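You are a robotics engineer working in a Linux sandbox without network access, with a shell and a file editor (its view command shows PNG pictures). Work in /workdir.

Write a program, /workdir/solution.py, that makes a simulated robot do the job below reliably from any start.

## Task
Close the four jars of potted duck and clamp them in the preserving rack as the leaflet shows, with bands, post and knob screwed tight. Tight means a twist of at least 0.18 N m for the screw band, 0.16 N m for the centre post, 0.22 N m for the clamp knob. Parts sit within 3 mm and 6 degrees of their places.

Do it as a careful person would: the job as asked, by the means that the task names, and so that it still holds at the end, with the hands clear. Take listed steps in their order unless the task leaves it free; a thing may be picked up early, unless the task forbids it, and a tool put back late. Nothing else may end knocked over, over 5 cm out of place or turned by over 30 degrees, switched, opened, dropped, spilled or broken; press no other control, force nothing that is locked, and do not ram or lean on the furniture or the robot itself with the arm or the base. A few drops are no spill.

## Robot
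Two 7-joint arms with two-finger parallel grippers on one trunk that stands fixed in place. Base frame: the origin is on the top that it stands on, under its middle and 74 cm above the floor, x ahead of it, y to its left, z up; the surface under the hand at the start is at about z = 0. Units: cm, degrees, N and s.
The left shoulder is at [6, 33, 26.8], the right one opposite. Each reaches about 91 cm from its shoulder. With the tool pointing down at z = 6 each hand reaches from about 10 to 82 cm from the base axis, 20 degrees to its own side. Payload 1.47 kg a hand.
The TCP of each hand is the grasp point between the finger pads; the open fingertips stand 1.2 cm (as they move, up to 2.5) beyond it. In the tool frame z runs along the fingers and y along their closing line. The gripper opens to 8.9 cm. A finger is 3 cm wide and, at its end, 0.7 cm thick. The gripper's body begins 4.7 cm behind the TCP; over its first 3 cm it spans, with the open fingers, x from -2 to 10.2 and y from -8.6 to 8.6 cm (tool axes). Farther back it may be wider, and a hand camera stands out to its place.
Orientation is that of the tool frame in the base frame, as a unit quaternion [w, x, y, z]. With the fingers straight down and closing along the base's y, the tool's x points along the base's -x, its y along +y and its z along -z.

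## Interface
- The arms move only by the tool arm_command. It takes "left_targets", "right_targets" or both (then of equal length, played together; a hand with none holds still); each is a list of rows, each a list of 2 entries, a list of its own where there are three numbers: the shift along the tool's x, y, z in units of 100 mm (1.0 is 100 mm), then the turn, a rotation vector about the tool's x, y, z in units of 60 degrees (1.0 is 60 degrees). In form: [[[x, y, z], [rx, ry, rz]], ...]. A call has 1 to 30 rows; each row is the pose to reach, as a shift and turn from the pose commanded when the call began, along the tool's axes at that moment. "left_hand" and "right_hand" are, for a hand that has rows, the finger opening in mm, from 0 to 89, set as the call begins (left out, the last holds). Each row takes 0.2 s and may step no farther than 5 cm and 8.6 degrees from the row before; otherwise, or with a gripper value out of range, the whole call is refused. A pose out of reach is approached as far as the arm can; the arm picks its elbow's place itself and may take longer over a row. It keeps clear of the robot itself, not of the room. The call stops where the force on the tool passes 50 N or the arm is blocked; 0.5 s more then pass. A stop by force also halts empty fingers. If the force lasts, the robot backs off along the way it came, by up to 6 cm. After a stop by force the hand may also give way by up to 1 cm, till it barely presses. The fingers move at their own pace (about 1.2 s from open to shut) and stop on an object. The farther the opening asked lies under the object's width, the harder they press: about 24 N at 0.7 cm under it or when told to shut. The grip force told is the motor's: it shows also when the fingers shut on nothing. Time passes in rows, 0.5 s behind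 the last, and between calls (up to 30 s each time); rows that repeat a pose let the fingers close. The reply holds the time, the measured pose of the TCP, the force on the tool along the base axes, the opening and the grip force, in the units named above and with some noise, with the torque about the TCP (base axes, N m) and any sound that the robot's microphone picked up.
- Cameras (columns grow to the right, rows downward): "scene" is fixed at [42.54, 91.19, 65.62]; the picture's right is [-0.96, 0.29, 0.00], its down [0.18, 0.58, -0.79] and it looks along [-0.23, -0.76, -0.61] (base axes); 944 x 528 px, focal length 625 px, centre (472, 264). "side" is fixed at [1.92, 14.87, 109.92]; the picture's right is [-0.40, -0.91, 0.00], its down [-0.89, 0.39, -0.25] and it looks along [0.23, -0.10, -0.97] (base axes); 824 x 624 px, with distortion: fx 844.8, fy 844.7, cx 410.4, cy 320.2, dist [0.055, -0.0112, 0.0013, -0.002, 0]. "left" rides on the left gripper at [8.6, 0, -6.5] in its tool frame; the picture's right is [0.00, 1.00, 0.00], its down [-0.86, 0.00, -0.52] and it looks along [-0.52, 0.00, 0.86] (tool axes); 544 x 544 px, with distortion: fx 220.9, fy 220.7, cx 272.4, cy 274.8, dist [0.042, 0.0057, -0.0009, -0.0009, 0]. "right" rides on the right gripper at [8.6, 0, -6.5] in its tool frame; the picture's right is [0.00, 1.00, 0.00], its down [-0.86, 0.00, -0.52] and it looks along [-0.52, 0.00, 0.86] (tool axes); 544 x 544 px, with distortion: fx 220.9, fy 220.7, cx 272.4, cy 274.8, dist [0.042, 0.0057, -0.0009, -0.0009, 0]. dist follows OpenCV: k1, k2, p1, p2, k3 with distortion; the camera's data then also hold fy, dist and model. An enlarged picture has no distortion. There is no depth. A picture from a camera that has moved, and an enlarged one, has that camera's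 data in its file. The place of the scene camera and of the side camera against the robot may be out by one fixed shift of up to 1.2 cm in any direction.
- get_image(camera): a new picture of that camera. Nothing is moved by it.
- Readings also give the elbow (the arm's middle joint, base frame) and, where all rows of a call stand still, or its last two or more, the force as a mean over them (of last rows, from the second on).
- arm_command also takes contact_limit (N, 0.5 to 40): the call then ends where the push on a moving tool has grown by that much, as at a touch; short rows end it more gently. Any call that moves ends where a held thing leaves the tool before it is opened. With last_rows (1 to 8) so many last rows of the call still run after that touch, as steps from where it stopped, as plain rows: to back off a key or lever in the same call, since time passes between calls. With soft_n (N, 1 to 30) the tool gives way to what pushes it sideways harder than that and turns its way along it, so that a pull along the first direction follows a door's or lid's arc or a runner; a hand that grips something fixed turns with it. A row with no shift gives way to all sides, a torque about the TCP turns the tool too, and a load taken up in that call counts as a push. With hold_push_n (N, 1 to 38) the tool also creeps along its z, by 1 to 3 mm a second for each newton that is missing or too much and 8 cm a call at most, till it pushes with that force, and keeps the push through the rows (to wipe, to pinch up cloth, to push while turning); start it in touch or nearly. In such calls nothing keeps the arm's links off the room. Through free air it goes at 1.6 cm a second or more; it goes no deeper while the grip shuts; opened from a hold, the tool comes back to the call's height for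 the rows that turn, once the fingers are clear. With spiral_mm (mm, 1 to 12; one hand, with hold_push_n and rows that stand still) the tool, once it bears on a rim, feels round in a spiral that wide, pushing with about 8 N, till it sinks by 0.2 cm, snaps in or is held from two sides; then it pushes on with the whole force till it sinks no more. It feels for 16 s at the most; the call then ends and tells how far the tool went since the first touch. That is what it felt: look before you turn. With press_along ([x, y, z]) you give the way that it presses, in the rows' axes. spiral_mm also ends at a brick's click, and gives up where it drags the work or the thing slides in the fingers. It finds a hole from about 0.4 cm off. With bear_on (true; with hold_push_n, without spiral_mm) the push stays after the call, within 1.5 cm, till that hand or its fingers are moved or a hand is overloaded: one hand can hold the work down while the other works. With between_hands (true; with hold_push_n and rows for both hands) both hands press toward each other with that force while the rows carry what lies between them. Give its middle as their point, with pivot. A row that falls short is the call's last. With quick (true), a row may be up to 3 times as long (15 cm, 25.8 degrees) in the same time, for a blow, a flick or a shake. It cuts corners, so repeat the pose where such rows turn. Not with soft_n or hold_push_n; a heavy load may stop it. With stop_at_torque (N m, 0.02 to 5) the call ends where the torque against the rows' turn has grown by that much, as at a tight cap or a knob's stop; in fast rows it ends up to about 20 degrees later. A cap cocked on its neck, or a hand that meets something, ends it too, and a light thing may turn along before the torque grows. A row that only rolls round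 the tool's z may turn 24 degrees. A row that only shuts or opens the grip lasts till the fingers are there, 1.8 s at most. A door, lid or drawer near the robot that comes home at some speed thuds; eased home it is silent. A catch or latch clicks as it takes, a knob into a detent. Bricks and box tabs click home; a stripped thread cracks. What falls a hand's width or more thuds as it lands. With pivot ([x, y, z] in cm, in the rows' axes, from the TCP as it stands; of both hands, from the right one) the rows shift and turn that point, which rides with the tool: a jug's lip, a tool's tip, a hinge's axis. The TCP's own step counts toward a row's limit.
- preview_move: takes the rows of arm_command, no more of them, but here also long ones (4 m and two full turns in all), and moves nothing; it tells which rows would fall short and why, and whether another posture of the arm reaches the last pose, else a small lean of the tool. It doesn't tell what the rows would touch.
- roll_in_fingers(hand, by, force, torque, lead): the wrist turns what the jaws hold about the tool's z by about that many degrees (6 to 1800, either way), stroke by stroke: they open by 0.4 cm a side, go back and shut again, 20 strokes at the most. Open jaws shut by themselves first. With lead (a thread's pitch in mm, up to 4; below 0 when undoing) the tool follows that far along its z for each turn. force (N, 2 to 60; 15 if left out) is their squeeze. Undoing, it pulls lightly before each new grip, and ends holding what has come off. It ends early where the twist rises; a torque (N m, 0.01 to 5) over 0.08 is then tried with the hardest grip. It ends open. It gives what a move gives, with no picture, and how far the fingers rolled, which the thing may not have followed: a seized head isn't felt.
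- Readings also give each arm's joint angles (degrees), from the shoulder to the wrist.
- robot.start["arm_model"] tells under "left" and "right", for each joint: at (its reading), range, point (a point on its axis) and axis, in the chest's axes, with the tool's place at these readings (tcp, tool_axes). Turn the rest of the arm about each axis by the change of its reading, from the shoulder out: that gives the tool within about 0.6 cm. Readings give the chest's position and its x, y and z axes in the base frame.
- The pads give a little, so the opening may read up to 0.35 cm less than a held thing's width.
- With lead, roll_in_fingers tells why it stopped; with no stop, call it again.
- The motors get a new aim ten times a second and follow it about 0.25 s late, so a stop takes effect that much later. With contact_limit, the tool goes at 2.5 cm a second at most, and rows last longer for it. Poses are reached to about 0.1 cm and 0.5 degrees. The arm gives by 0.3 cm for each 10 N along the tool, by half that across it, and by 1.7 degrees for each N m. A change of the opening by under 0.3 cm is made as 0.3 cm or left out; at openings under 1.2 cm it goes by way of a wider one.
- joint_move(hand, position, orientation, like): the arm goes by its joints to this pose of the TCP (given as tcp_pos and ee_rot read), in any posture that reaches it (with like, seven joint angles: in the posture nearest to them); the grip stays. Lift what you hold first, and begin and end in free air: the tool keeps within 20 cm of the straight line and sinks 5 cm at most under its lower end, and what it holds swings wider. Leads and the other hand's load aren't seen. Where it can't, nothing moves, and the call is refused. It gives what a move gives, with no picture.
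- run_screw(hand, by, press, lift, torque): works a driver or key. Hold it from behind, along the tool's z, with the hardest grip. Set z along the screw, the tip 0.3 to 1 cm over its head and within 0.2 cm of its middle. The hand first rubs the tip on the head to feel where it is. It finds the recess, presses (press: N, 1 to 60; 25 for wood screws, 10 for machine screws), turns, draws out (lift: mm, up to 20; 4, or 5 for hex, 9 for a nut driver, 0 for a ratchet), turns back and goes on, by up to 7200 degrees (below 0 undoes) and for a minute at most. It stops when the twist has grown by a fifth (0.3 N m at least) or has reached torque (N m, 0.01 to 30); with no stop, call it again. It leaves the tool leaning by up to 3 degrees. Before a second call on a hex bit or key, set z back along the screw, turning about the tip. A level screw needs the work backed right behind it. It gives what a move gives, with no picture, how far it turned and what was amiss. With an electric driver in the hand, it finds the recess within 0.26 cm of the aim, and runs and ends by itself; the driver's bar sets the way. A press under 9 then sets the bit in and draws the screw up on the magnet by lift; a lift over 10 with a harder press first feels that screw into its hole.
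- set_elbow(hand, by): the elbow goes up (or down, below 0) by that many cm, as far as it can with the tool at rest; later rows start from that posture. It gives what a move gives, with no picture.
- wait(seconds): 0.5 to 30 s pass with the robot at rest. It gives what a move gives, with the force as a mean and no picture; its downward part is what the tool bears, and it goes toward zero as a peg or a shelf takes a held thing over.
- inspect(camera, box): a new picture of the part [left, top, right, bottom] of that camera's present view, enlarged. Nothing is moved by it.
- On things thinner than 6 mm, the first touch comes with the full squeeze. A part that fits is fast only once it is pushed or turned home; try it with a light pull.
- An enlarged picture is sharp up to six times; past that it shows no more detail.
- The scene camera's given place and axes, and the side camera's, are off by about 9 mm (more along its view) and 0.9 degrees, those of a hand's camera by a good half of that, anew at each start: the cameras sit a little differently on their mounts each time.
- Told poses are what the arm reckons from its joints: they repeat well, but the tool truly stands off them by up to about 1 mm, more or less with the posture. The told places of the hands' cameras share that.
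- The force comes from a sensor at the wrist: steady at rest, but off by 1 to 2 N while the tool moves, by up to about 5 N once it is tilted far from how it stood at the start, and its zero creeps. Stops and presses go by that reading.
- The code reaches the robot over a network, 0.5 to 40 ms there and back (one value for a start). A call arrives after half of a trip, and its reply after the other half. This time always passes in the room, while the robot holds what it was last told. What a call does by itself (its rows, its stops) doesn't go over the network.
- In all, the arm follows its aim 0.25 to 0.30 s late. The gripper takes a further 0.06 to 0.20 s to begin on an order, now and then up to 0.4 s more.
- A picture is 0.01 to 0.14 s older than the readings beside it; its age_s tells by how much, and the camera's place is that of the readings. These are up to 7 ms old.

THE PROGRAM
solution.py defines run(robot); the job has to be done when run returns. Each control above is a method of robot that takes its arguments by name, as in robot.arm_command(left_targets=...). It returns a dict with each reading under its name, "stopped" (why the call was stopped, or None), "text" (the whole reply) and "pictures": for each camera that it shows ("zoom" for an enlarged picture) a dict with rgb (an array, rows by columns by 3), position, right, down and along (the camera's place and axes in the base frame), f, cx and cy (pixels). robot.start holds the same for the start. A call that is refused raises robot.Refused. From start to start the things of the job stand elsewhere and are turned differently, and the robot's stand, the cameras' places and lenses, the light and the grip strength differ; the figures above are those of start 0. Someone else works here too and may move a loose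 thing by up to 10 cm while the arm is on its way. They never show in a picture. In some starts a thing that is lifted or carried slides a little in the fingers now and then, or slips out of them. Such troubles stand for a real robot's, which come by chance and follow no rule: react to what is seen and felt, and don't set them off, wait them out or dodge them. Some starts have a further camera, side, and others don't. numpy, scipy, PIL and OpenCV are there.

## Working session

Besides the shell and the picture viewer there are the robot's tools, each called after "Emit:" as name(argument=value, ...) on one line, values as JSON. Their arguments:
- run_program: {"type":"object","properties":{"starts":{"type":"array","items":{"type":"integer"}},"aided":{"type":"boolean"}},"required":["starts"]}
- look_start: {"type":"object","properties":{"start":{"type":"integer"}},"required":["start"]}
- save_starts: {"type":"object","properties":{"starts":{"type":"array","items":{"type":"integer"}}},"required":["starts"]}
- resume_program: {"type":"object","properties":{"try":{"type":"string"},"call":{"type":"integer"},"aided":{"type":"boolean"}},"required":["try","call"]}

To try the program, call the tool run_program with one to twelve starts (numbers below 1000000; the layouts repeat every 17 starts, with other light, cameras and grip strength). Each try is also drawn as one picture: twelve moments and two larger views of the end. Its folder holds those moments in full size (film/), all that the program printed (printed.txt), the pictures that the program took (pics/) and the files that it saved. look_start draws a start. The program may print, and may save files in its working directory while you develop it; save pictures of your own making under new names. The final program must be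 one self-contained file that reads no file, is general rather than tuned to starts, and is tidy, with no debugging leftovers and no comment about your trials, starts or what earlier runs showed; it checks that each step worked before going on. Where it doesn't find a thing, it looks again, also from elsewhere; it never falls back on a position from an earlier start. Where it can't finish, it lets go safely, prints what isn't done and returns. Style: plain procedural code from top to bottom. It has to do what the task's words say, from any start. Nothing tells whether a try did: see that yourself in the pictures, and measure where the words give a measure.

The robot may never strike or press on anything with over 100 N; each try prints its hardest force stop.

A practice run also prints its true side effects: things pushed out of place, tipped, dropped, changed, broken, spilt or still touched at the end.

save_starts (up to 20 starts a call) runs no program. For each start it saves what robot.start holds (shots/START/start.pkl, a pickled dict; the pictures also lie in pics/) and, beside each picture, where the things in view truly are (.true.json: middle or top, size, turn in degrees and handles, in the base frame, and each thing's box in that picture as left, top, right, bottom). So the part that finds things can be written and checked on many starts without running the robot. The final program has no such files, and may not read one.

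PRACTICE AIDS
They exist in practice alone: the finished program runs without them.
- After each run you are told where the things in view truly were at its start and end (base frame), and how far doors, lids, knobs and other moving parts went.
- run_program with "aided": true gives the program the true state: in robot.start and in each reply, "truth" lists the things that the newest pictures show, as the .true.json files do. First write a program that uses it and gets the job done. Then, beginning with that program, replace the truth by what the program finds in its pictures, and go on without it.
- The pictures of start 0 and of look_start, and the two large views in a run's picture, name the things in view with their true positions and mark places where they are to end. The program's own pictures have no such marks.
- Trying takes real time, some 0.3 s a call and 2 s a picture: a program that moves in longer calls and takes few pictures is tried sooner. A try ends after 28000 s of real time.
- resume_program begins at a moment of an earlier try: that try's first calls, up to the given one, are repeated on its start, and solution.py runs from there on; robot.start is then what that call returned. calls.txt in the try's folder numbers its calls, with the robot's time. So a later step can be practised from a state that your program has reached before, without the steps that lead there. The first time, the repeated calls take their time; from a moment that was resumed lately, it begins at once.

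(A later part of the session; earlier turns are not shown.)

Emit:
run_program(starts=[0,1,2,3])

```text
start 0: the program ran to its end; ended at 185 s after 146 calls; force stops 0; side effects: none; picture: runs/012_start0/film.png
truly, at the start (base frame, cm): preserving rack middle [31.8, 17.0, 1.0], turned -80.0 degrees; potted duck jar middle [19.6, 44.8, 4.5], turned -24.0 degrees; glass lid middle [15.9, -2.9, 0.8], turned -113.0 degrees; potted duck jar middle [23.8, 35.9, 4.5], turned 32.0 degrees; glass lid middle [1.3, -19.5, 0.7], turned 138.0 degrees; potted duck jar middle [35.7, 37.2, 4.5], turned 81.0 degrees; glass lid middle [21.2, -16.6, 1.6], turned -90.0 degrees; potted duck jar middle [20.3, 53.6, 4.5], turned 46.0 degrees; glass lid middle [13.0, -14.0, 0.7], turned 157.0 degrees; hold-down cross middle [38.8, -6.0, 1.8], turned -90.0 degrees; screw band middle [28.2, -1.0, 2.0], turned 90.0 degrees; screw band middle [28.2, -8.8, 2.0], turned 90.0 degrees; screw band middle [28.9, -21.0, 2.0], turned -159.0 degrees; screw band middle [40.0, -29.0, 1.7], turned -127.0 degrees; centre post middle [35.4, 53.7, 6.4], turned 84.0 degrees; clamp knob middle [27.4, -29.3, 1.1], turned -120.0 degrees
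truly, at the end (base frame, cm): preserving rack middle [31.8, 17.0, 1.0], turned -80.0 degrees; potted duck jar middle [19.6, 44.8, 4.5], turned -24.0 degrees; glass lid middle [15.9, -2.9, 0.8], turned -113.0 degrees; potted duck jar middle [23.8, 35.9, 4.5], turned 32.0 degrees; glass lid middle [1.3, -19.5, 0.7], turned 138.0 degrees; potted duck jar middle [35.7, 37.2, 4.5], turned 81.0 degrees; glass lid middle [21.2, -16.6, 1.6], turned -90.0 degrees; potted duck jar middle [20.3, 53.6, 4.5], turned 46.0 degrees; glass lid middle [13.0, -14.0, 0.7], turned 157.0 degrees; hold-down cross middle [38.8, -6.0, 1.8], turned -90.0 degrees; screw band middle [28.2, -1.0, 2.0], turned 90.0 degrees; screw band middle [28.2, -8.8, 2.0], turned 90.0 degrees; screw band middle [28.9, -21.0, 2.0], turned -159.0 degrees; screw band middle [40.0, -29.0, 1.7], turned -127.0 degrees; centre post middle [35.4, 53.7, 6.4], turned 84.0 degrees; clamp knob middle [27.4, -29.3, 1.1], turned -120.0 degrees
0.4, -0.2, 0.3] Tz 0.01   
[ 166]   fit#74 band [28.06 11.23  1.65] lean 15.5 score 0.62 delta [ 0.18  0.23 -0.01  4.77 -3.34  0.  ]
[ 166]   fit#75 band [52.38 11.43 -0.68] lean 32.8 score 0.47 delta [ 0.18  0.16 -0.98 -0.2  -1.98 -0.  ]
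[ 166]   fit#76 band [51.66 10.57  0.72] lean 33.5 score 0.46 delta [ 0.04  0.08 -0.33  0.72 -1.21  0.  ]
[ 166]   fit#77 jar [51.87 10.87  1.36] lean 26.8 score 0.42 delta [ 0.06  0.11 -0.11 -0.76 -0.44 -0.  ]
[ 166]   fit#78 lid [25.64 20.47  0.92] lean 23.7 score 0.44 delta [-0.33  0.42  0.11 11.67  3.24  0.  ]
[ 166]   fit#79 lid [27.75 12.14  0.85] lean 29.7 score 0.43 delta [ 0.1   0.24  0.09 12.37  0.22 -0.  ]
[ 166]   fit#80 lid [36.1  13.75  0.85] lean 24.5 score 0.43 delta [ 0.19  0.37  0.25 13.86 -4.16  0.  ]
[ 166]   fit#81 lid [34.12 22.36  0.55] lean 18.8 score 0.41 delta [-0.28  0.38  0.22  7.63  1.83 -0.  ]
[ 166]   fit#82 post [49.91  8.67  1.55] lean 32.2 score 0.59 delta [-0.06  0.05  0.05  1.73 -0.3  -0.  ]
[ 166]   fit#83 post [ 31.89 -44.17   1.25] lean 24.0 score 0.52 delta [-0.38 -0.22 -0.07 -2.75  3.98  0.  ]
[ 166]   fit#84 post [50.68 12.08  1.03] lean 22.5 score 0.52 delta [ 0.   -0.05 -0.12 -0.62  0.15 -0.  ]
[ 166]   fit#85 post [49.67  9.75  1.62] lean 24.3 score 0.50 delta [ 0.09  0.19 -0.04  1.82 -0.72  0.  ]
[ 166]   fit#86 post [50.46  8.83  0.84] lean 13.3 score 0.40 delta [-0.17 -0.07 -0.05 -1.23  1.3  -0.  ]
[ 166]    thing rack  [31.75 16.88  1.05] lean 0 score 0.88
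[ 166]    thing leaflet  [49.06 19.44 -0.63] lean 3 score 0.85
[ 166]    thing cross  [38.86 -5.96  1.9 ] lean 1 score 0.97
[ 166]    thing knob  [ 27.55 -29.56   0.92] lean 5 score 0.91
[ 166]    thing band  [28.28 -8.94  1.67] lean 0 score 0.92
[ 166]    thing band  [28.26 -1.15  1.52] lean 0 score 0.95
[ 166]    thing band  [ 29.02 -21.07   1.87] lean 1 score 0.95
[ 166]    thing band  [ 40.09 -28.84   1.89] lean 16 score 0.93
[ 166]    thing jar  [23.83 35.76  4.56] lean 0 score 0.86
[ 166]    thing jar  [35.69 37.12  4.65] lean 0 score 0.82
[ 166]    thing jar  [19.64 44.69  4.6 ] lean 0 score 0.87
[ 166]    thing jar  [20.28 53.66  4.32] lean 0 score 0.79
[ 166]    thing lid  [ 21.23 -16.92   1.11] lean 27 score 0.71
[ 166]    thing lid  [ 13.2  -13.9    0.92] lean 0 score 0.82
[ 166]    thing lid  [15.97 -2.92  0.8 ] lean 5 score 0.77
[ 166]    thing lid  [  1.51 -19.4    0.91] lean 0 score 0.82
[ 166]    thing post  [35.4  53.81  6.21] lean 0 score 0.84

start 1: the program ran to its end; ended at 192 s after 162 calls; force stops 0; side effects: none; picture: runs/012_start1/film.png
truly, at the start (base frame, cm): preserving rack middle [35.6, 20.1, 1.0], turned -85.0 degrees; potted duck jar middle [30.6, 62.7, 4.1], turned 48.0 degrees; glass lid middle [17.2, -4.4, 0.7], turned -97.0 degrees; potted duck jar middle [23.4, 53.3, 4.5], turned -132.0 degrees; glass lid middle [31.6, -17.4, 1.6], turned -113.0 degrees; potted duck jar middle [22.2, 39.2, 4.5], turned -40.0 degrees; glass lid middle [14.0, 2.8, 0.7], turned -146.0 degrees; potted duck jar middle [30.7, 50.5, 4.5], turned 176.0 degrees; glass lid middle [6.6, -18.8, 0.7], turned 147.0 degrees; hold-down cross middle [44.3, -1.3, 1.8], turned -90.0 degrees; screw band middle [39.8, -24.0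, 1.8], turned -152.0 degrees; screw band middle [33.7, -4.1, 2.0], turned 90.0 degrees; screw band middle [40.0, -13.8, 2.0], turned -93.0 degrees; screw band middle [50.3, -24.1, 1.6], turned 163.0 degrees; centre post middle [40.4, 55.7, 6.4], turned 82.0 degrees; clamp knob middle [48.0, -14.5, 2.0], turned 117.0 degrees
truly, at the end (base frame, cm): preserving rack middle [35.6, 20.1, 1.0], turned -85.0 degrees; potted duck jar middle [30.6, 62.7, 4.1], turned 48.0 degrees; glass lid middle [17.2, -4.4, 0.7], turned -97.0 degrees; potted duck jar middle [23.4, 53.3, 4.5], turned -132.0 degrees; glass lid middle [31.6, -17.4, 1.6], turned -113.0 degrees; potted duck jar middle [22.2, 39.2, 4.5], turned -40.0 degrees; glass lid middle [14.0, 2.8, 0.7], turned -146.0 degrees; potted duck jar middle [30.7, 50.5, 4.5], turned 176.0 degrees; glass lid middle [6.6, -18.8, 0.7], turned 147.0 degrees; hold-down cross middle [44.3, -1.3, 1.8], turned -90.0 degrees; screw band middle [39.8, -24.0, 1.8], turned -152.0 degrees; screw band middle [33.7, -4.1, 2.0], turned 90.0 degrees; screw band middle [40.0, -13.8, 2.0], turned -93.0 degrees; screw band middle [50.3, -24.1, 1.6], turned 163.0 degrees; centre post middle [40.4, 55.7, 6.4], turned 82.0 degrees; clamp knob middle [48.0, -14.5, 2.0], turned 117.0 degrees
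F [-0.3, 0.4, 0.0] Tz -0.01   
[ 172]   fit#87 knob [54.5  13.11  0.23] lean 19.8 score 0.41 delta [-0.25 -0.12  0.11  1.85  1.5   0.  ]
[ 172]   fit#88 band [31.33 14.51  2.02] lean 10.3 score 0.57 delta [ 0.04  0.04 -0.02  0.28  0.76 -0.  ]
[ 172]   fit#89 jar [56.28 13.75  1.67] lean 29.8 score 0.43 delta [ 0.19  0.38  0.31  3.5  -1.69  0.  ]
[ 172]   fit#90 lid [55.83 12.83  0.61] lean 12.6 score 0.37 delta [ 0.37  0.54  0.3  16.35 -8.51 -0.  ]
[ 172]   fit#91 lid [39.41 17.1   0.43] lean 22.0 score 0.42 delta [ 0.31  0.31  0.03  9.52 -5.84 -0.  ]
[ 172]   fit#92 lid [30.86 16.09  0.77] lean 25.6 score 0.40 delta [-0.09  0.61  0.26 23.68  0.15  0.  ]
[ 172]   fit#93 lid [31.29 24.68  0.71] lean 15.6 score 0.40 delta [ 0.1   0.05  0.09  1.01 -4.38  0.  ]
[ 172]   fit#94 lid [58.1  16.38  0.44] lean 8.2 score 0.33 delta [-0.   -0.11  0.01 -3.17 -1.39 -0.  ]
[ 172]   fit#95 lid [39.99 25.29  0.83] lean 16.9 score 0.36 delta [ 0.01 -0.1   0.04 -6.92  3.22  0.  ]
[ 172]   fit#96 lid [-2.89 34.09  0.53] lean 11.9 score 0.39 delta [ 0.06  0.57  0.38 13.89 -9.92 -0.  ]
[ 172]   fit#97 post [55.33 11.3   1.76] lean 35.7 score 0.60 delta [ 0.13  0.16 -0.03  0.81 -0.78 -0.  ]
[ 172]   fit#98 post [55.84 11.68  0.7 ] lean 17.8 score 0.41 delta [ 0.   -0.11 -0.   -0.62  0.06  0.  ]
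[ 172]   fit#99 post [32.29 14.73  1.34] lean 31.3 score 0.38 delta [-0.04  0.03 -0.09 -0.06  0.2   0.  ]
[ 172]    thing rack  [35.63 20.15  1.05] lean 0 score 0.88
[ 172]    thing leaflet  [53.11 22.5  -0.75] lean 2 score 0.84
[ 172]    thing cross  [44.26 -1.07  1.54] lean 0 score 0.96
[ 172]    thing knob  [ 48.15 -14.4    1.49] lean 1 score 0.91
[ 172]    thing band  [ 40.02 -13.54   1.87] lean 1 score 0.94
[ 172]    thing band  [33.66 -3.96  1.65] lean 0 score 0.92
[ 172]    thing band  [ 50.29 -23.53   1.72] lean 13 score 0.95
[ 172]    thing band  [ 39.79 -23.44   2.02] lean 18 score 0.94
[ 172]    thing jar  [30.45 50.69  4.63] lean 0 score 0.88
[ 172]    thing jar  [23.08 53.39  4.67] lean 0 score 0.86
[ 172]    thing jar  [21.94 39.35  4.64] lean 0 score 0.84
[ 172]    thing jar  [30.29 62.83  4.31] lean 14 score 0.80
[ 172]    thing lid  [17.27 -4.09  1.02] lean 24 score 0.81
[ 172]    thing lid  [ 31.64 -17.36   1.18] lean 0 score 0.89
[ 172]    thing lid  [14.24  3.15  1.54] lean 23 score 0.80
[ 172]    thing lid  [  6.79 -18.52   0.79] lean 1 score 0.83
[ 172]    thing post  [40.07 56.01  6.43] lean 0 score 0.81

start 2: the program ran to its end; ended at 187 s after 154 calls; force stops 0; side effects: none; picture: runs/012_start2/film.png
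truly, at the start (base frame, cm): preserving rack middle [34.3, 7.8, 1.0], turned -87.0 degrees; potted duck jar middle [23.0, 42.7, 4.5], turned -66.0 degrees; glass lid middle [13.5, -15.7, 0.7], turned -152.0 degrees; potted duck jar middle [37.1, 23.6, 4.5], turned -157.0 degrees; glass lid middle [26.2, -18.8, 1.6], turned -90.0 degrees; potted duck jar middle [41.1, 36.6, 4.5], turned -40.0 degrees; glass lid middle [31.4, -33.7, 1.6], turned 26.0 degrees; potted duck jar middle [20.6, 34.4, 4.2], turned -153.0 degrees; glass lid middle [17.3, -23.6, 0.7], turned 2.0 degrees; hold-down cross middle [43.8, -16.0, 1.8], turned -90.0 degrees; screw band middle [32.0, -8.7, 2.0], turned -71.0 degrees; screw band middle [33.2, -18.8, 2.0], turned 90.0 degrees; screw band middle [42.3, -28.8, 2.0], turned 37.0 degrees; screw band middle [40.9, -37.4, 2.0], turned -71.0 degrees; centre post middle [38.5, 44.0, 6.4], turned 93.0 degrees; clamp knob middle [49.8, -34.5, 2.0], turned -101.0 degrees
truly, at the end (base frame, cm): preserving rack middle [34.3, 7.8, 1.0], turned -87.0 degrees; potted duck jar middle [23.0, 42.7, 4.5], turned -66.0 degrees; glass lid middle [13.5, -15.7, 0.7], turned -152.0 degrees; potted duck jar middle [37.1, 23.6, 4.5], turned -157.0 degrees; glass lid middle [26.2, -18.8, 1.6], turned -90.0 degrees; potted duck jar middle [41.1, 36.6, 4.5], turned -40.0 degrees; glass lid middle [31.4, -33.7, 1.6], turned 26.0 degrees; potted duck jar middle [20.6, 34.4, 4.2], turned -153.0 degrees; glass lid middle [17.3, -23.6, 0.7], turned 2.0 degrees; hold-down cross middle [43.8, -16.0, 1.8], turned -90.0 degrees; screw band middle [32.0, -8.7, 2.0], turned -71.0 degrees; screw band middle [33.2, -18.8, 2.0], turned 90.0 degrees; screw band middle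 [42.3, -28.8, 2.0], turned 37.0 degrees; screw band middle [40.9, -37.4, 2.0], turned -71.0 degrees; centre post middle [38.5, 44.0, 6.4], turned 93.0 degrees; clamp knob middle [49.8, -34.5, 2.0], turned -101.0 degrees
 8.41  5.14  0.  ]
[ 165]   fit#80 lid [56.17 -3.7   0.08] lean 17.2 score 0.37 delta [ 0.05  0.07 -0.01 -0.09  4.52 -0.  ]
[ 165]   fit#81 lid [29.29  2.92  1.27] lean 20.1 score 0.42 delta [-0.11 -0.06  0.05 -0.23  4.2   0.  ]
[ 165]   fit#82 lid [29.4  11.62  0.38] lean 4.1 score 0.43 delta [ 0.01  0.03  0.09  1.18 -1.16 -0.  ]
[ 165]   fit#83 lid [37.83  3.86  0.9 ] lean 22.3 score 0.41 delta [-0.13  0.12 -0.06  8.68  5.55  0.  ]
[ 165]   fit#84 lid [38.91 11.88  1.54] lean 15.0 score 0.41 delta [ 0.63  0.4   0.3  10.19 -2.68  0.  ]
[ 165]   fit#85 lid [58.65 -0.18  0.3 ] lean 15.1 score 0.32 delta [-0.15  0.15 -0.08 -2.15 -1.41 -0.  ]
[ 165]   fit#86 lid [-2.39 33.19  0.29] lean 15.6 score 0.40 delta [-0.04  0.04 -0.07  0.61  0.4   0.  ]
[ 165]   fit#87 post [55.85 -4.53  1.71] lean 28.6 score 0.58 delta [ 0.11 -0.06  0.18 -0.24 -0.83  0.  ]
[ 165]   fit#88 post [56.19 20.14  1.6 ] lean 36.4 score 0.49 delta [ 0.67  0.76 -0.53  4.36 -4.73 -0.  ]
[ 165]   fit#89 post [54.82 15.81  2.9 ] lean 37.2 score 0.51 delta [-0.01 -0.3   0.31 -2.43  0.45  0.  ]
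[ 165]   fit#90 post [57.45 -0.38  2.18] lean 32.0 score 0.48 delta [  1.81   1.07   0.34   9.   -10.29   0.  ]
[ 165]   fit#91 post [55.77 -3.98  0.78] lean 10.2 score 0.40 delta [-0.03  0.02 -0.08  0.8   0.26  0.  ]
[ 165]   fit#92 post [55.17 -1.44  2.91] lean 20.9 score 0.44 delta [ 0.08  0.44  0.45  4.45  0.6  -0.  ]
[ 165]    thing rack  [34.28  7.78  1.05] lean 0 score 0.88
[ 165]    thing leaflet  [54.03  6.88 -0.44] lean 2 score 0.78
[ 165]    thing cross  [ 43.71 -16.08   1.93] lean 0 score 0.97
[ 165]    thing band  [ 33.16 -19.12   1.71] lean 1 score 0.92
[ 165]    thing band  [ 42.25 -28.99   1.96] lean 1 score 0.96
[ 165]    thing band  [31.97 -8.94  1.71] lean 1 score 0.91
[ 165]    thing jar  [41.19 36.37  4.57] lean 0 score 0.81
[ 165]    thing jar  [23.14 42.51  4.49] lean 0 score 0.86
[ 165]    thing jar  [37.17 23.47  4.45] lean 0 score 0.84
[ 165]    thing jar  [20.62 34.31  4.18] lean 19 score 0.88
[ 165]    thing lid  [ 26.13 -18.98   1.47] lean 0 score 0.91
[ 165]    thing lid  [ 17.29 -23.58   0.85] lean 1 score 0.88
[ 165]    thing lid  [ 13.52 -15.73   0.8 ] lean 0 score 0.86
[ 165]    thing lid  [ 31.31 -34.19   1.23] lean 1 score 0.80
[ 165]    thing post  [38.6  43.93  6.24] lean 0 score 0.78
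[ 165]    thing knob  [ 49.92 -34.62   1.9 ] lean 1 score 0.93
[ 165]    thing band  [ 40.92 -37.28   2.25] lean 0 score 0.96

start 3: the program ran to its end; ended at 181 s after 142 calls; force stops 0; side effects: none; picture: runs/012_start3/film.png
truly, at the start (base frame, cm): preserving rack middle [39.5, 10.3, 1.0], turned -90.0 degrees; potted duck jar middle [23.8, 40.3, 4.5], turned -37.0 degrees; glass lid middle [26.2, -6.0, 1.6], turned -90.0 degrees; potted duck jar middle [34.3, 36.3, 4.5], turned -134.0 degrees; glass lid middle [15.6, -4.7, 0.7], turned 48.0 degrees; potted duck jar middle [45.6, 36.2, 4.1], turned 70.0 degrees; glass lid middle [23.2, -21.9, 1.6], turned 93.0 degrees; potted duck jar middle [41.7, 26.9, 4.5], turned -32.0 degrees; glass lid middle [8.9, -14.1, 0.7], turned -125.0 degrees; hold-down cross middle [43.8, -11.0, 1.8], turned -90.0 degrees; screw band middle [33.2, -6.0, 2.0], turned 90.0 degrees; screw band middle [30.6, -32.2, 2.0], turned 55.0 degrees; screw band middle [33.2, -21.6, 2.0], turned 90.0 degrees; screw band middle [40.9, -30.7, 2.0], turned 34.0 degrees; centre post middle [37.5, 46.8, 6.4], turned 97.0 degrees; clamp knob middle [52.0, -30.1, 1.1], turned 62.0 degrees
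truly, at the end (base frame, cm): preserving rack middle [39.5, 10.3, 1.0], turned -90.0 degrees; potted duck jar middle [23.8, 40.3, 4.5], turned -37.0 degrees; glass lid middle [26.2, -6.0, 1.6], turned -90.0 degrees; potted duck jar middle [34.3, 36.3, 4.5], turned -134.0 degrees; glass lid middle [15.6, -4.7, 0.7], turned 48.0 degrees; potted duck jar middle [45.6, 36.2, 4.1], turned 70.0 degrees; glass lid middle [23.2, -21.9, 1.6], turned 93.0 degrees; potted duck jar middle [41.7, 26.9, 4.5], turned -32.0 degrees; glass lid middle [8.9, -14.1, 0.7], turned -125.0 degrees; hold-down cross middle [43.8, -11.0, 1.8], turned -90.0 degrees; screw band middle [33.2, -6.0, 2.0], turned 90.0 degrees; screw band middle [30.6, -32.2, 2.0], turned 55.0 degrees; screw band middle [33.2, -21.6, 2.0], turned 90.0 degrees; screw band middle [40.9, -30.7, 2.0], turned 34.0 degrees; centre post middle [37.5, 46.8, 6.4], turned 97.0 degrees; clamp knob middle [52.0, -30.1, 1.1], turned 62.0 degrees
.04  0.47 -0.36  0.  ]
[ 160]   fit#73 lid [34.66 14.92  1.27] lean 28.9 score 0.44 delta [-0.26  0.58  0.18 16.21  3.63 -0.  ]
[ 160]   fit#74 lid [34.8   6.25  1.04] lean 24.1 score 0.41 delta [-0.39  0.41  0.14  2.98  3.7  -0.  ]
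[ 160]   fit#75 lid [43.46 14.9   1.14] lean 18.6 score 0.41 delta [ 0.01  0.47  0.3  11.04 -6.3   0.  ]
[ 160]   fit#76 lid [43.49  6.28  1.18] lean 25.0 score 0.41 delta [-0.19  0.6   0.18 15.5   3.01 -0.  ]
[ 160]   fit#77 lid [56.14 22.53  0.59] lean 36.5 score 0.43 delta [ 0.22  0.17  0.11 10.54  2.79  0.  ]
[ 160]   fit#78 lid [56.07  1.59  0.17] lean 17.6 score 0.38 delta [-0.    0.07 -0.05 -1.18  3.61  0.  ]
[ 160]   fit#79 post [55.6  21.89  1.54] lean 40.3 score 0.60 delta [ 0.1   0.08  0.04  0.79 -0.67  0.  ]
[ 160]   fit#80 post [55.15 21.16  2.46] lean 40.5 score 0.56 delta [ 0.08  0.09 -0.58  0.04 -0.53 -0.  ]
[ 160]   fit#81 post [56.39  0.67  1.47] lean 32.6 score 0.57 delta [ 0.49 -0.42 -0.17  0.86 -1.47 -0.  ]
[ 160]   fit#82 post [57.43  4.81  1.57] lean 30.2 score 0.48 delta [ 1.06  0.68  0.08  4.65 -4.17 -0.  ]
[ 160]   fit#83 post [55.19  2.    1.46] lean 22.5 score 0.42 delta [ 0.01 -0.07  0.13  0.48 -1.21  0.  ]
[ 160]   fit#84 post [ 14.15 -16.26   0.73] lean 18.6 score 0.13 delta [ 0.88  0.73  0.02  0.12 -1.72 -0.  ]
[ 160]   fit#85 post [44.86 13.35  1.5 ] lean 33.8 score 0.38 delta [ 0.06  0.29 -0.22  1.86 -0.05 -0.  ]
[ 160]    thing rack  [39.55 10.37  1.05] lean 0 score 0.91
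[ 160]    thing leaflet  [53.46 11.88 -0.45] lean 2 score 0.81
[ 160]    thing cross  [ 44.02 -11.07   1.72] lean 1 score 0.97
[ 160]    thing band  [ 30.86 -32.17   2.1 ] lean 1 score 0.96
[ 160]    thing band  [ 33.43 -21.63   2.01] lean 0 score 0.93
[ 160]    thing band  [33.37 -6.02  2.08] lean 1 score 0.89
[ 160]    thing band  [ 41.12 -30.57   2.18] lean 0 score 0.95
[ 160]    thing jar  [34.29 36.24  4.57] lean 0 score 0.87
[ 160]    thing jar  [41.73 26.83  4.65] lean 0 score 0.87
[ 160]    thing jar  [23.87 40.14  4.62] lean 1 score 0.84
[ 160]    thing jar  [45.56 36.07  4.34] lean 16 score 0.86
[ 160]    thing lid  [ 23.39 -22.2    1.29] lean 1 score 0.90
[ 160]    thing lid  [15.91 -4.5   1.24] lean 26 score 0.83
[ 160]    thing lid  [26.41 -5.9   1.93] lean 25 score 0.82
[ 160]    thing lid  [  9.14 -14.11   0.73] lean 28 score 0.73
[ 160]    thing post  [37.56 47.01  6.08] lean 0 score 0.82
[ 160]    thing knob  [ 52.28 -30.11   1.2 ] lean 5 score 0.92
```

```bash
cd /workdir && for s in 0 1 2 3; do grep -E "MOUNT|REFUSED|DIFF|STOP" runs/012_start$s/printed.txt; done; head -60 runs/012_start0/printed.txt | cut -c1-200
```

```text
[  35] MOUNT left True [0.0521, 0.0412, 0.2893, -0.4739, 0.6571, 0.01]
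[  67] MOUNT right True [-0.041, 0.1362, -0.0521, 0.5648, 0.3382, 0.4294]
[  38] MOUNT left True [0.0062, 0.302, -1.1008, 0.2161, -0.2837, -0.4103]
[  67] MOUNT right True [-0.404, -0.1627, 0.4384, 0.8087, 0.0274, -0.996]
[  35] MOUNT left True [0.6785, 0.0567, -0.0019, 0.3363, -0.3791, 0.3147]
[  67] MOUNT right True [0.3828, -0.0576, -0.145, 0.1505, 0.4435, -0.5485]
[  36] MOUNT left True [-0.4589, -0.0208, -0.1398, 0.2101, 0.0577, -0.0199]
[  65] MOUNT right True [0.2646, 0.0325, 0.0577, 0.229, 0.0557, 0.1981]
[   4] joint r  [27.01, -60.99, 38.01] q [-50, -24, -3, 115, -1, 88, 3] gap 8.88 F [0.1, -0.2, 0.2] Tz 0.0   
[   8] joint l  [23.01, 15.99, 44.01] q [44, -48, 6, 123, -6, 96, 47] gap 8.88 F [0.3, -0.1, 0.1] Tz 0.0   
[   8]   fit#1 rack [32.37 17.55  0.27] lean 0.8 score 0.88 delta [ 0.01  0.02  0.01  0.35 -0.41  0.06]
[  16] joint l  [32.36, 17.59, 17.19] q [33, -29, -2, 154, -1, 56, 136] gap 8.88 F [0.1, 0.0, -0.1] Tz 0.01   
[  16]   fit#2 rack [31.38 17.24  0.19] lean 0.8 score 0.85 delta [-1.03 -0.13 -0.07 -0.01  1.29 -0.24]
[  19] arm_c l  [32.32, 17.61, 22.04] q [32, -33, -2, 148, -1, 65, 136] gap 8.88 F [0.1, -0.3, 0.1] Tz -0.01   
[  22] joint l  [32.38, 17.59, 22.29] q [30, -32, 0, 147, 0, 65, 45] gap 8.88 F [0.1, 0.1, 0.1] Tz 0.0   
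[  22]   fit#3 rack [32.09 17.44  0.12] lean 0.7 score 0.86 delta [-0.3  -0.07 -0.14  0.12  0.27 -0.18]
[  26] joint l  [32.38, 17.52, 17.22] q [32, -29, -1, 153, -1, 56, -44] gap 8.88 F [0.3, -0.2, 0.4] Tz 0.01   
[  26]   fit#4 rack [32.19 16.7   0.14] lean 0.6 score 0.84 delta [-0.33 -0.81 -0.12 -0.87  0.21 -0.18]
[  29] arm_c l  [32.36, 17.56, 22.1] q [32, -32, -1, 148, -1, 65, -44] gap 8.88 F [0.0, 0.0, 0.1] Tz -0.01   
[  31] joint l  [32.33, 17.56, 22.3] q [32, -33, -2, 148, -1, 65, -134] gap 8.88 F [0.0, 0.1, 0.2] Tz -0.01   
[  31]   fit#5 rack [31.46 16.46  0.18] lean 0.8 score 0.85 delta [-1.09 -0.91 -0.07 -1.1   1.14 -0.17]
[  35] joint l  [34.46, 23.22, 20.26] q [20, -32, -1, 151, 0, 62, -91] gap 8.88 F [0.2, -0.3, 0.3] Tz 0.0   
[  35]   fit#6 rack [31.93 16.44  0.22] lean 0.6 score 0.84 delta [-0.63 -1.02 -0.04 -1.09  0.41 -0.19]
[  35] MOUNT left True [0.0521, 0.0412, 0.2893, -0.4739, 0.6571, 0.01]
[  40] joint l  [26.95, 61.0, 37.99] q [-51, -24, -2, 115, -1, 89, 3] gap 8.88 F [0.5, 0.2, 0.3] Tz 0.0   
[  42] joint r  [29.35, -22.0, 30.47] q [14, -45, 8, 141, 5, 84, -53] gap 8.88 F [0.4, 0.0, 0.2] Tz 0.0   
[  44] joint r  [31.82, 17.02, 16.97] q [62, 21, 1, 100, 0, 60, -135] gap 8.88 F [0.3, -0.2, 0.2] Tz -0.01   
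[  44]   fit#7 rack [31.93 16.79 -0.06] lean 0.8 score 0.88 delta [ 0.1  -0.19 -0.06 -0.41 -0.73  0.21]
[  47] joint l  [26.95, 61.01, 37.98] q [-50, -24, -2, 115, -1, 89, 3] gap 8.88 F [0.5, 0.1, 0.2] Tz -0.01   
[  48] arm_c r  [31.86, 16.95, 22.0] q [61, 18, 2, 95, -1, 67, -135] gap 8.88 F [0.1, -0.1, -0.1] Tz 0.0   
[  50] joint r  [31.85, 16.93, 21.99] q [64, 18, -2, 95, 0, 67, -45] gap 8.88 F [0.2, -0.1, 0.0] Tz 0.0   
[  50]   fit#8 rack [31.59 16.64 -0.01] lean 0.8 score 0.86 delta [-0.27 -0.27 -0.01 -0.7   0.49  0.2 ]
[  53] joint l  [26.95, 61.0, 37.98] q [-50, -24, -2, 115, -1, 89, 3] gap 8.88 F [0.3, 0.0, 0.3] Tz -0.01   
[  56] joint r  [31.81, 16.94, 16.95] q [64, 21, -1, 100, 0, 60, 45] gap 8.88 F [0.1, -0.1, 0.1] Tz 0.0   
[  56]   fit#9 rack [31.55 16.96 -0.03] lean 0.8 score 0.88 delta [-0.25  0.05 -0.03  0.48  0.63  0.19]
[  58] joint l  [26.95, 61.0, 37.98] q [-50, -24, -2, 115, -1, 89, 3] gap 8.88 F [0.3, 0.1, 0.1] Tz -0.01   
[  60] arm_c r  [31.76, 16.96, 21.95] q [63, 18, -1, 95, 0, 67, 45] gap 8.88 F [0.3, -0.2, -0.4] Tz 0.0   
[  62] joint r  [31.81, 16.94, 21.99] q [64, 18, -2, 95, 1, 67, 135] gap 8.88 F [0.2, -0.1, 0.0] Tz 0.0   
[  62]   fit#10 rack [31.83 17.1   0.  ] lean 0.6 score 0.87 delta [ 0.06  0.14  0.    0.45 -0.41  0.18]
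[  65] joint l  [26.95, 61.0, 37.98] q [-50, -24, -2, 115, -1, 89, 3] gap 8.88 F [0.2, 0.1, 0.2] Tz -0.01   
[  67] joint r  [26.1, 18.76, 20.04] q [66, 18, 4, 99, -1, 64, 87] gap 8.88 F [0.2, -0.2, 0.1] Tz 0.0   
[  67]   fit#11 rack [31.62 17.1  -0.11] lean 0.6 score 0.88 delta [-0.15  0.18 -0.11  0.57  0.2   0.19]
[  67] MOUNT right True [-0.041, 0.1362, -0.0521, 0.5648, 0.3382, 0.4294]
[  71] joint r  [26.53, -21.15, 32.04] q [15, -49, 10, 140, 6, 89, 57] gap 8.88 F [0.2, -0.2, 0.1] Tz 0.0   
[  73] joint r  [26.95, -61.05, 38.03] q [-49, -24, -3, 115, -1, 89, 3] gap 8.88 F [0.3, 0.1, 0.2] Tz 0.0   
[  76] joint l  [22.94, 16.0, 44.0] q [44, -49, 6, 123, -6, 96, 47] gap 8.88 F [0.4, 0.1, 0.6] Tz -0.01   
[  76]   fit#12 cross [38.85 -5.96  1.  ] lean 0.6 score 0.97 delta [-0.05  0.11  0.24  0.48  0.68 -0.08]
[  76]   fit#13 knob [ 27.54 -29.46  -0.13] lean 5.2 score 0.91 delta [-0.01 -0.1  -0.05 -0.83  0.22 -0.  ]
[  76]   fit#14 knob [ 40.45 -29.96  -0.66] lean 31.7 score 0.42 delta [  0.19  -0.77  -0.13 -26.46  -4.61  -0.  ]
[  76]   fit#15 band [28.27 -8.94  0.62] lean 0.2 score 0.92 delta [-0.01  0.19  0.36  1.19  0.67  0.  ]
[  76]   fit#16 band [28.26 -1.14  0.47] lean 0.5 score 0.95 delta [ 0.03  0.1   0.02  2.54 -1.03 -0.  ]
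[  76]   fit#17 band [ 29.03 -21.06   0.82] lean 0.7 score 0.95 delta [-0.    0.26  0.36 -0.51  0.01 -0.  ]
[  76]   fit#18 band [ 40.09 -28.55   0.88] lean 15.6 score 0.93 delta [-0.03  0.13  0.09 -0.    0.   -0.  ]
[  76]   fit#19 band [19.74 56.1   2.47] lean 6.2 score 0.55 delta [ 0.29 -0.45  0.57  0.71 -3.32 -0.  ]
[  76]   fit#20 band [52.18  8.35  1.  ] lean 9.0 score 0.40 delta [-0.    0.07  0.13  0.94 -2.31 -0.  ]
[  76]   fit#21 jar [23.82 35.75  0.96] lean 0.1 score 0.86 delta [ 0.05 -0.05 -0.03 -0.32 -0.33 -0.  ]
[  76]   fit#22 jar [35.68 37.11  1.05] lean 0.1 score 0.82 delta [-0.02 -0.32  0.4  -1.19 -0.47 -0.  ]
[  76]   fit#23 jar [19.64 44.69  1.  ] lean 0.1 score 0.87 delta [ 0.08 -0.28  0.36 -0.15 -0.07  0.  ]
[  76]   fit#24 jar [20.28 53.68  0.72] lean 0.3 score 0.79 delta [ 0.17 -0.43  0.36 -0.98 -1.06 -0.  ]
[  76]   fit#25 jar [52.01  9.04  0.88] lean 27.5 score 0.42 delta [ 0.02 -0.11 -0.05 -0.39 -0.17  0.  ]
[  76]   fit#26 lid [ 21.15 -17.21   0.53] lean 27.0 score 0.71 delta [-0.   -0.05 -0.17 -1.53 -0.83  0.  ]
[  76]   fit#27 lid [ 13.19 -13.9    0.27] lean 0.2 score 0.82 delta [  0.1    0.11  -0.31  16.02 -13.66  -0.  ]
[  76]   fit#28 lid [16.02 -2.92  0.15] lean 4.8 score 0.77 delta [ 0.08  0.16 -0.12  9.39 -3.1  -0.  ]
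[  76]   fit#29 lid [  1.51 -19.4    0.26] lean 0.0 score 0.82 delta [-0.03  0.03 -0.07  1.07  4.36  0.  ]
[  76]   fit#30 lid [52.59 10.8   0.36] lean 31.3 score 0.45 delta [  0.36   0.17  -0.12  11.26 -18.73  -0.  ]
[  76]   fit#31 lid [52.77  7.62  0.23] lean 18.4 score 0.40 delta [ 0.07 -0.07 -0.18 -4.06 -1.73  0.  ]
[  76]   fit#32 lid [58.06 37.92  0.45] lean 26.5 score 0.45 delta [ 0.14  0.19 -0.06  7.39  0.23  0.  ]
[  76]   fit#33 lid [27.16 21.47  0.9 ] lean 22.1 score 0.39 delta [-0.23  0.56  0.19 15.03 -1.5   0.  ]
```

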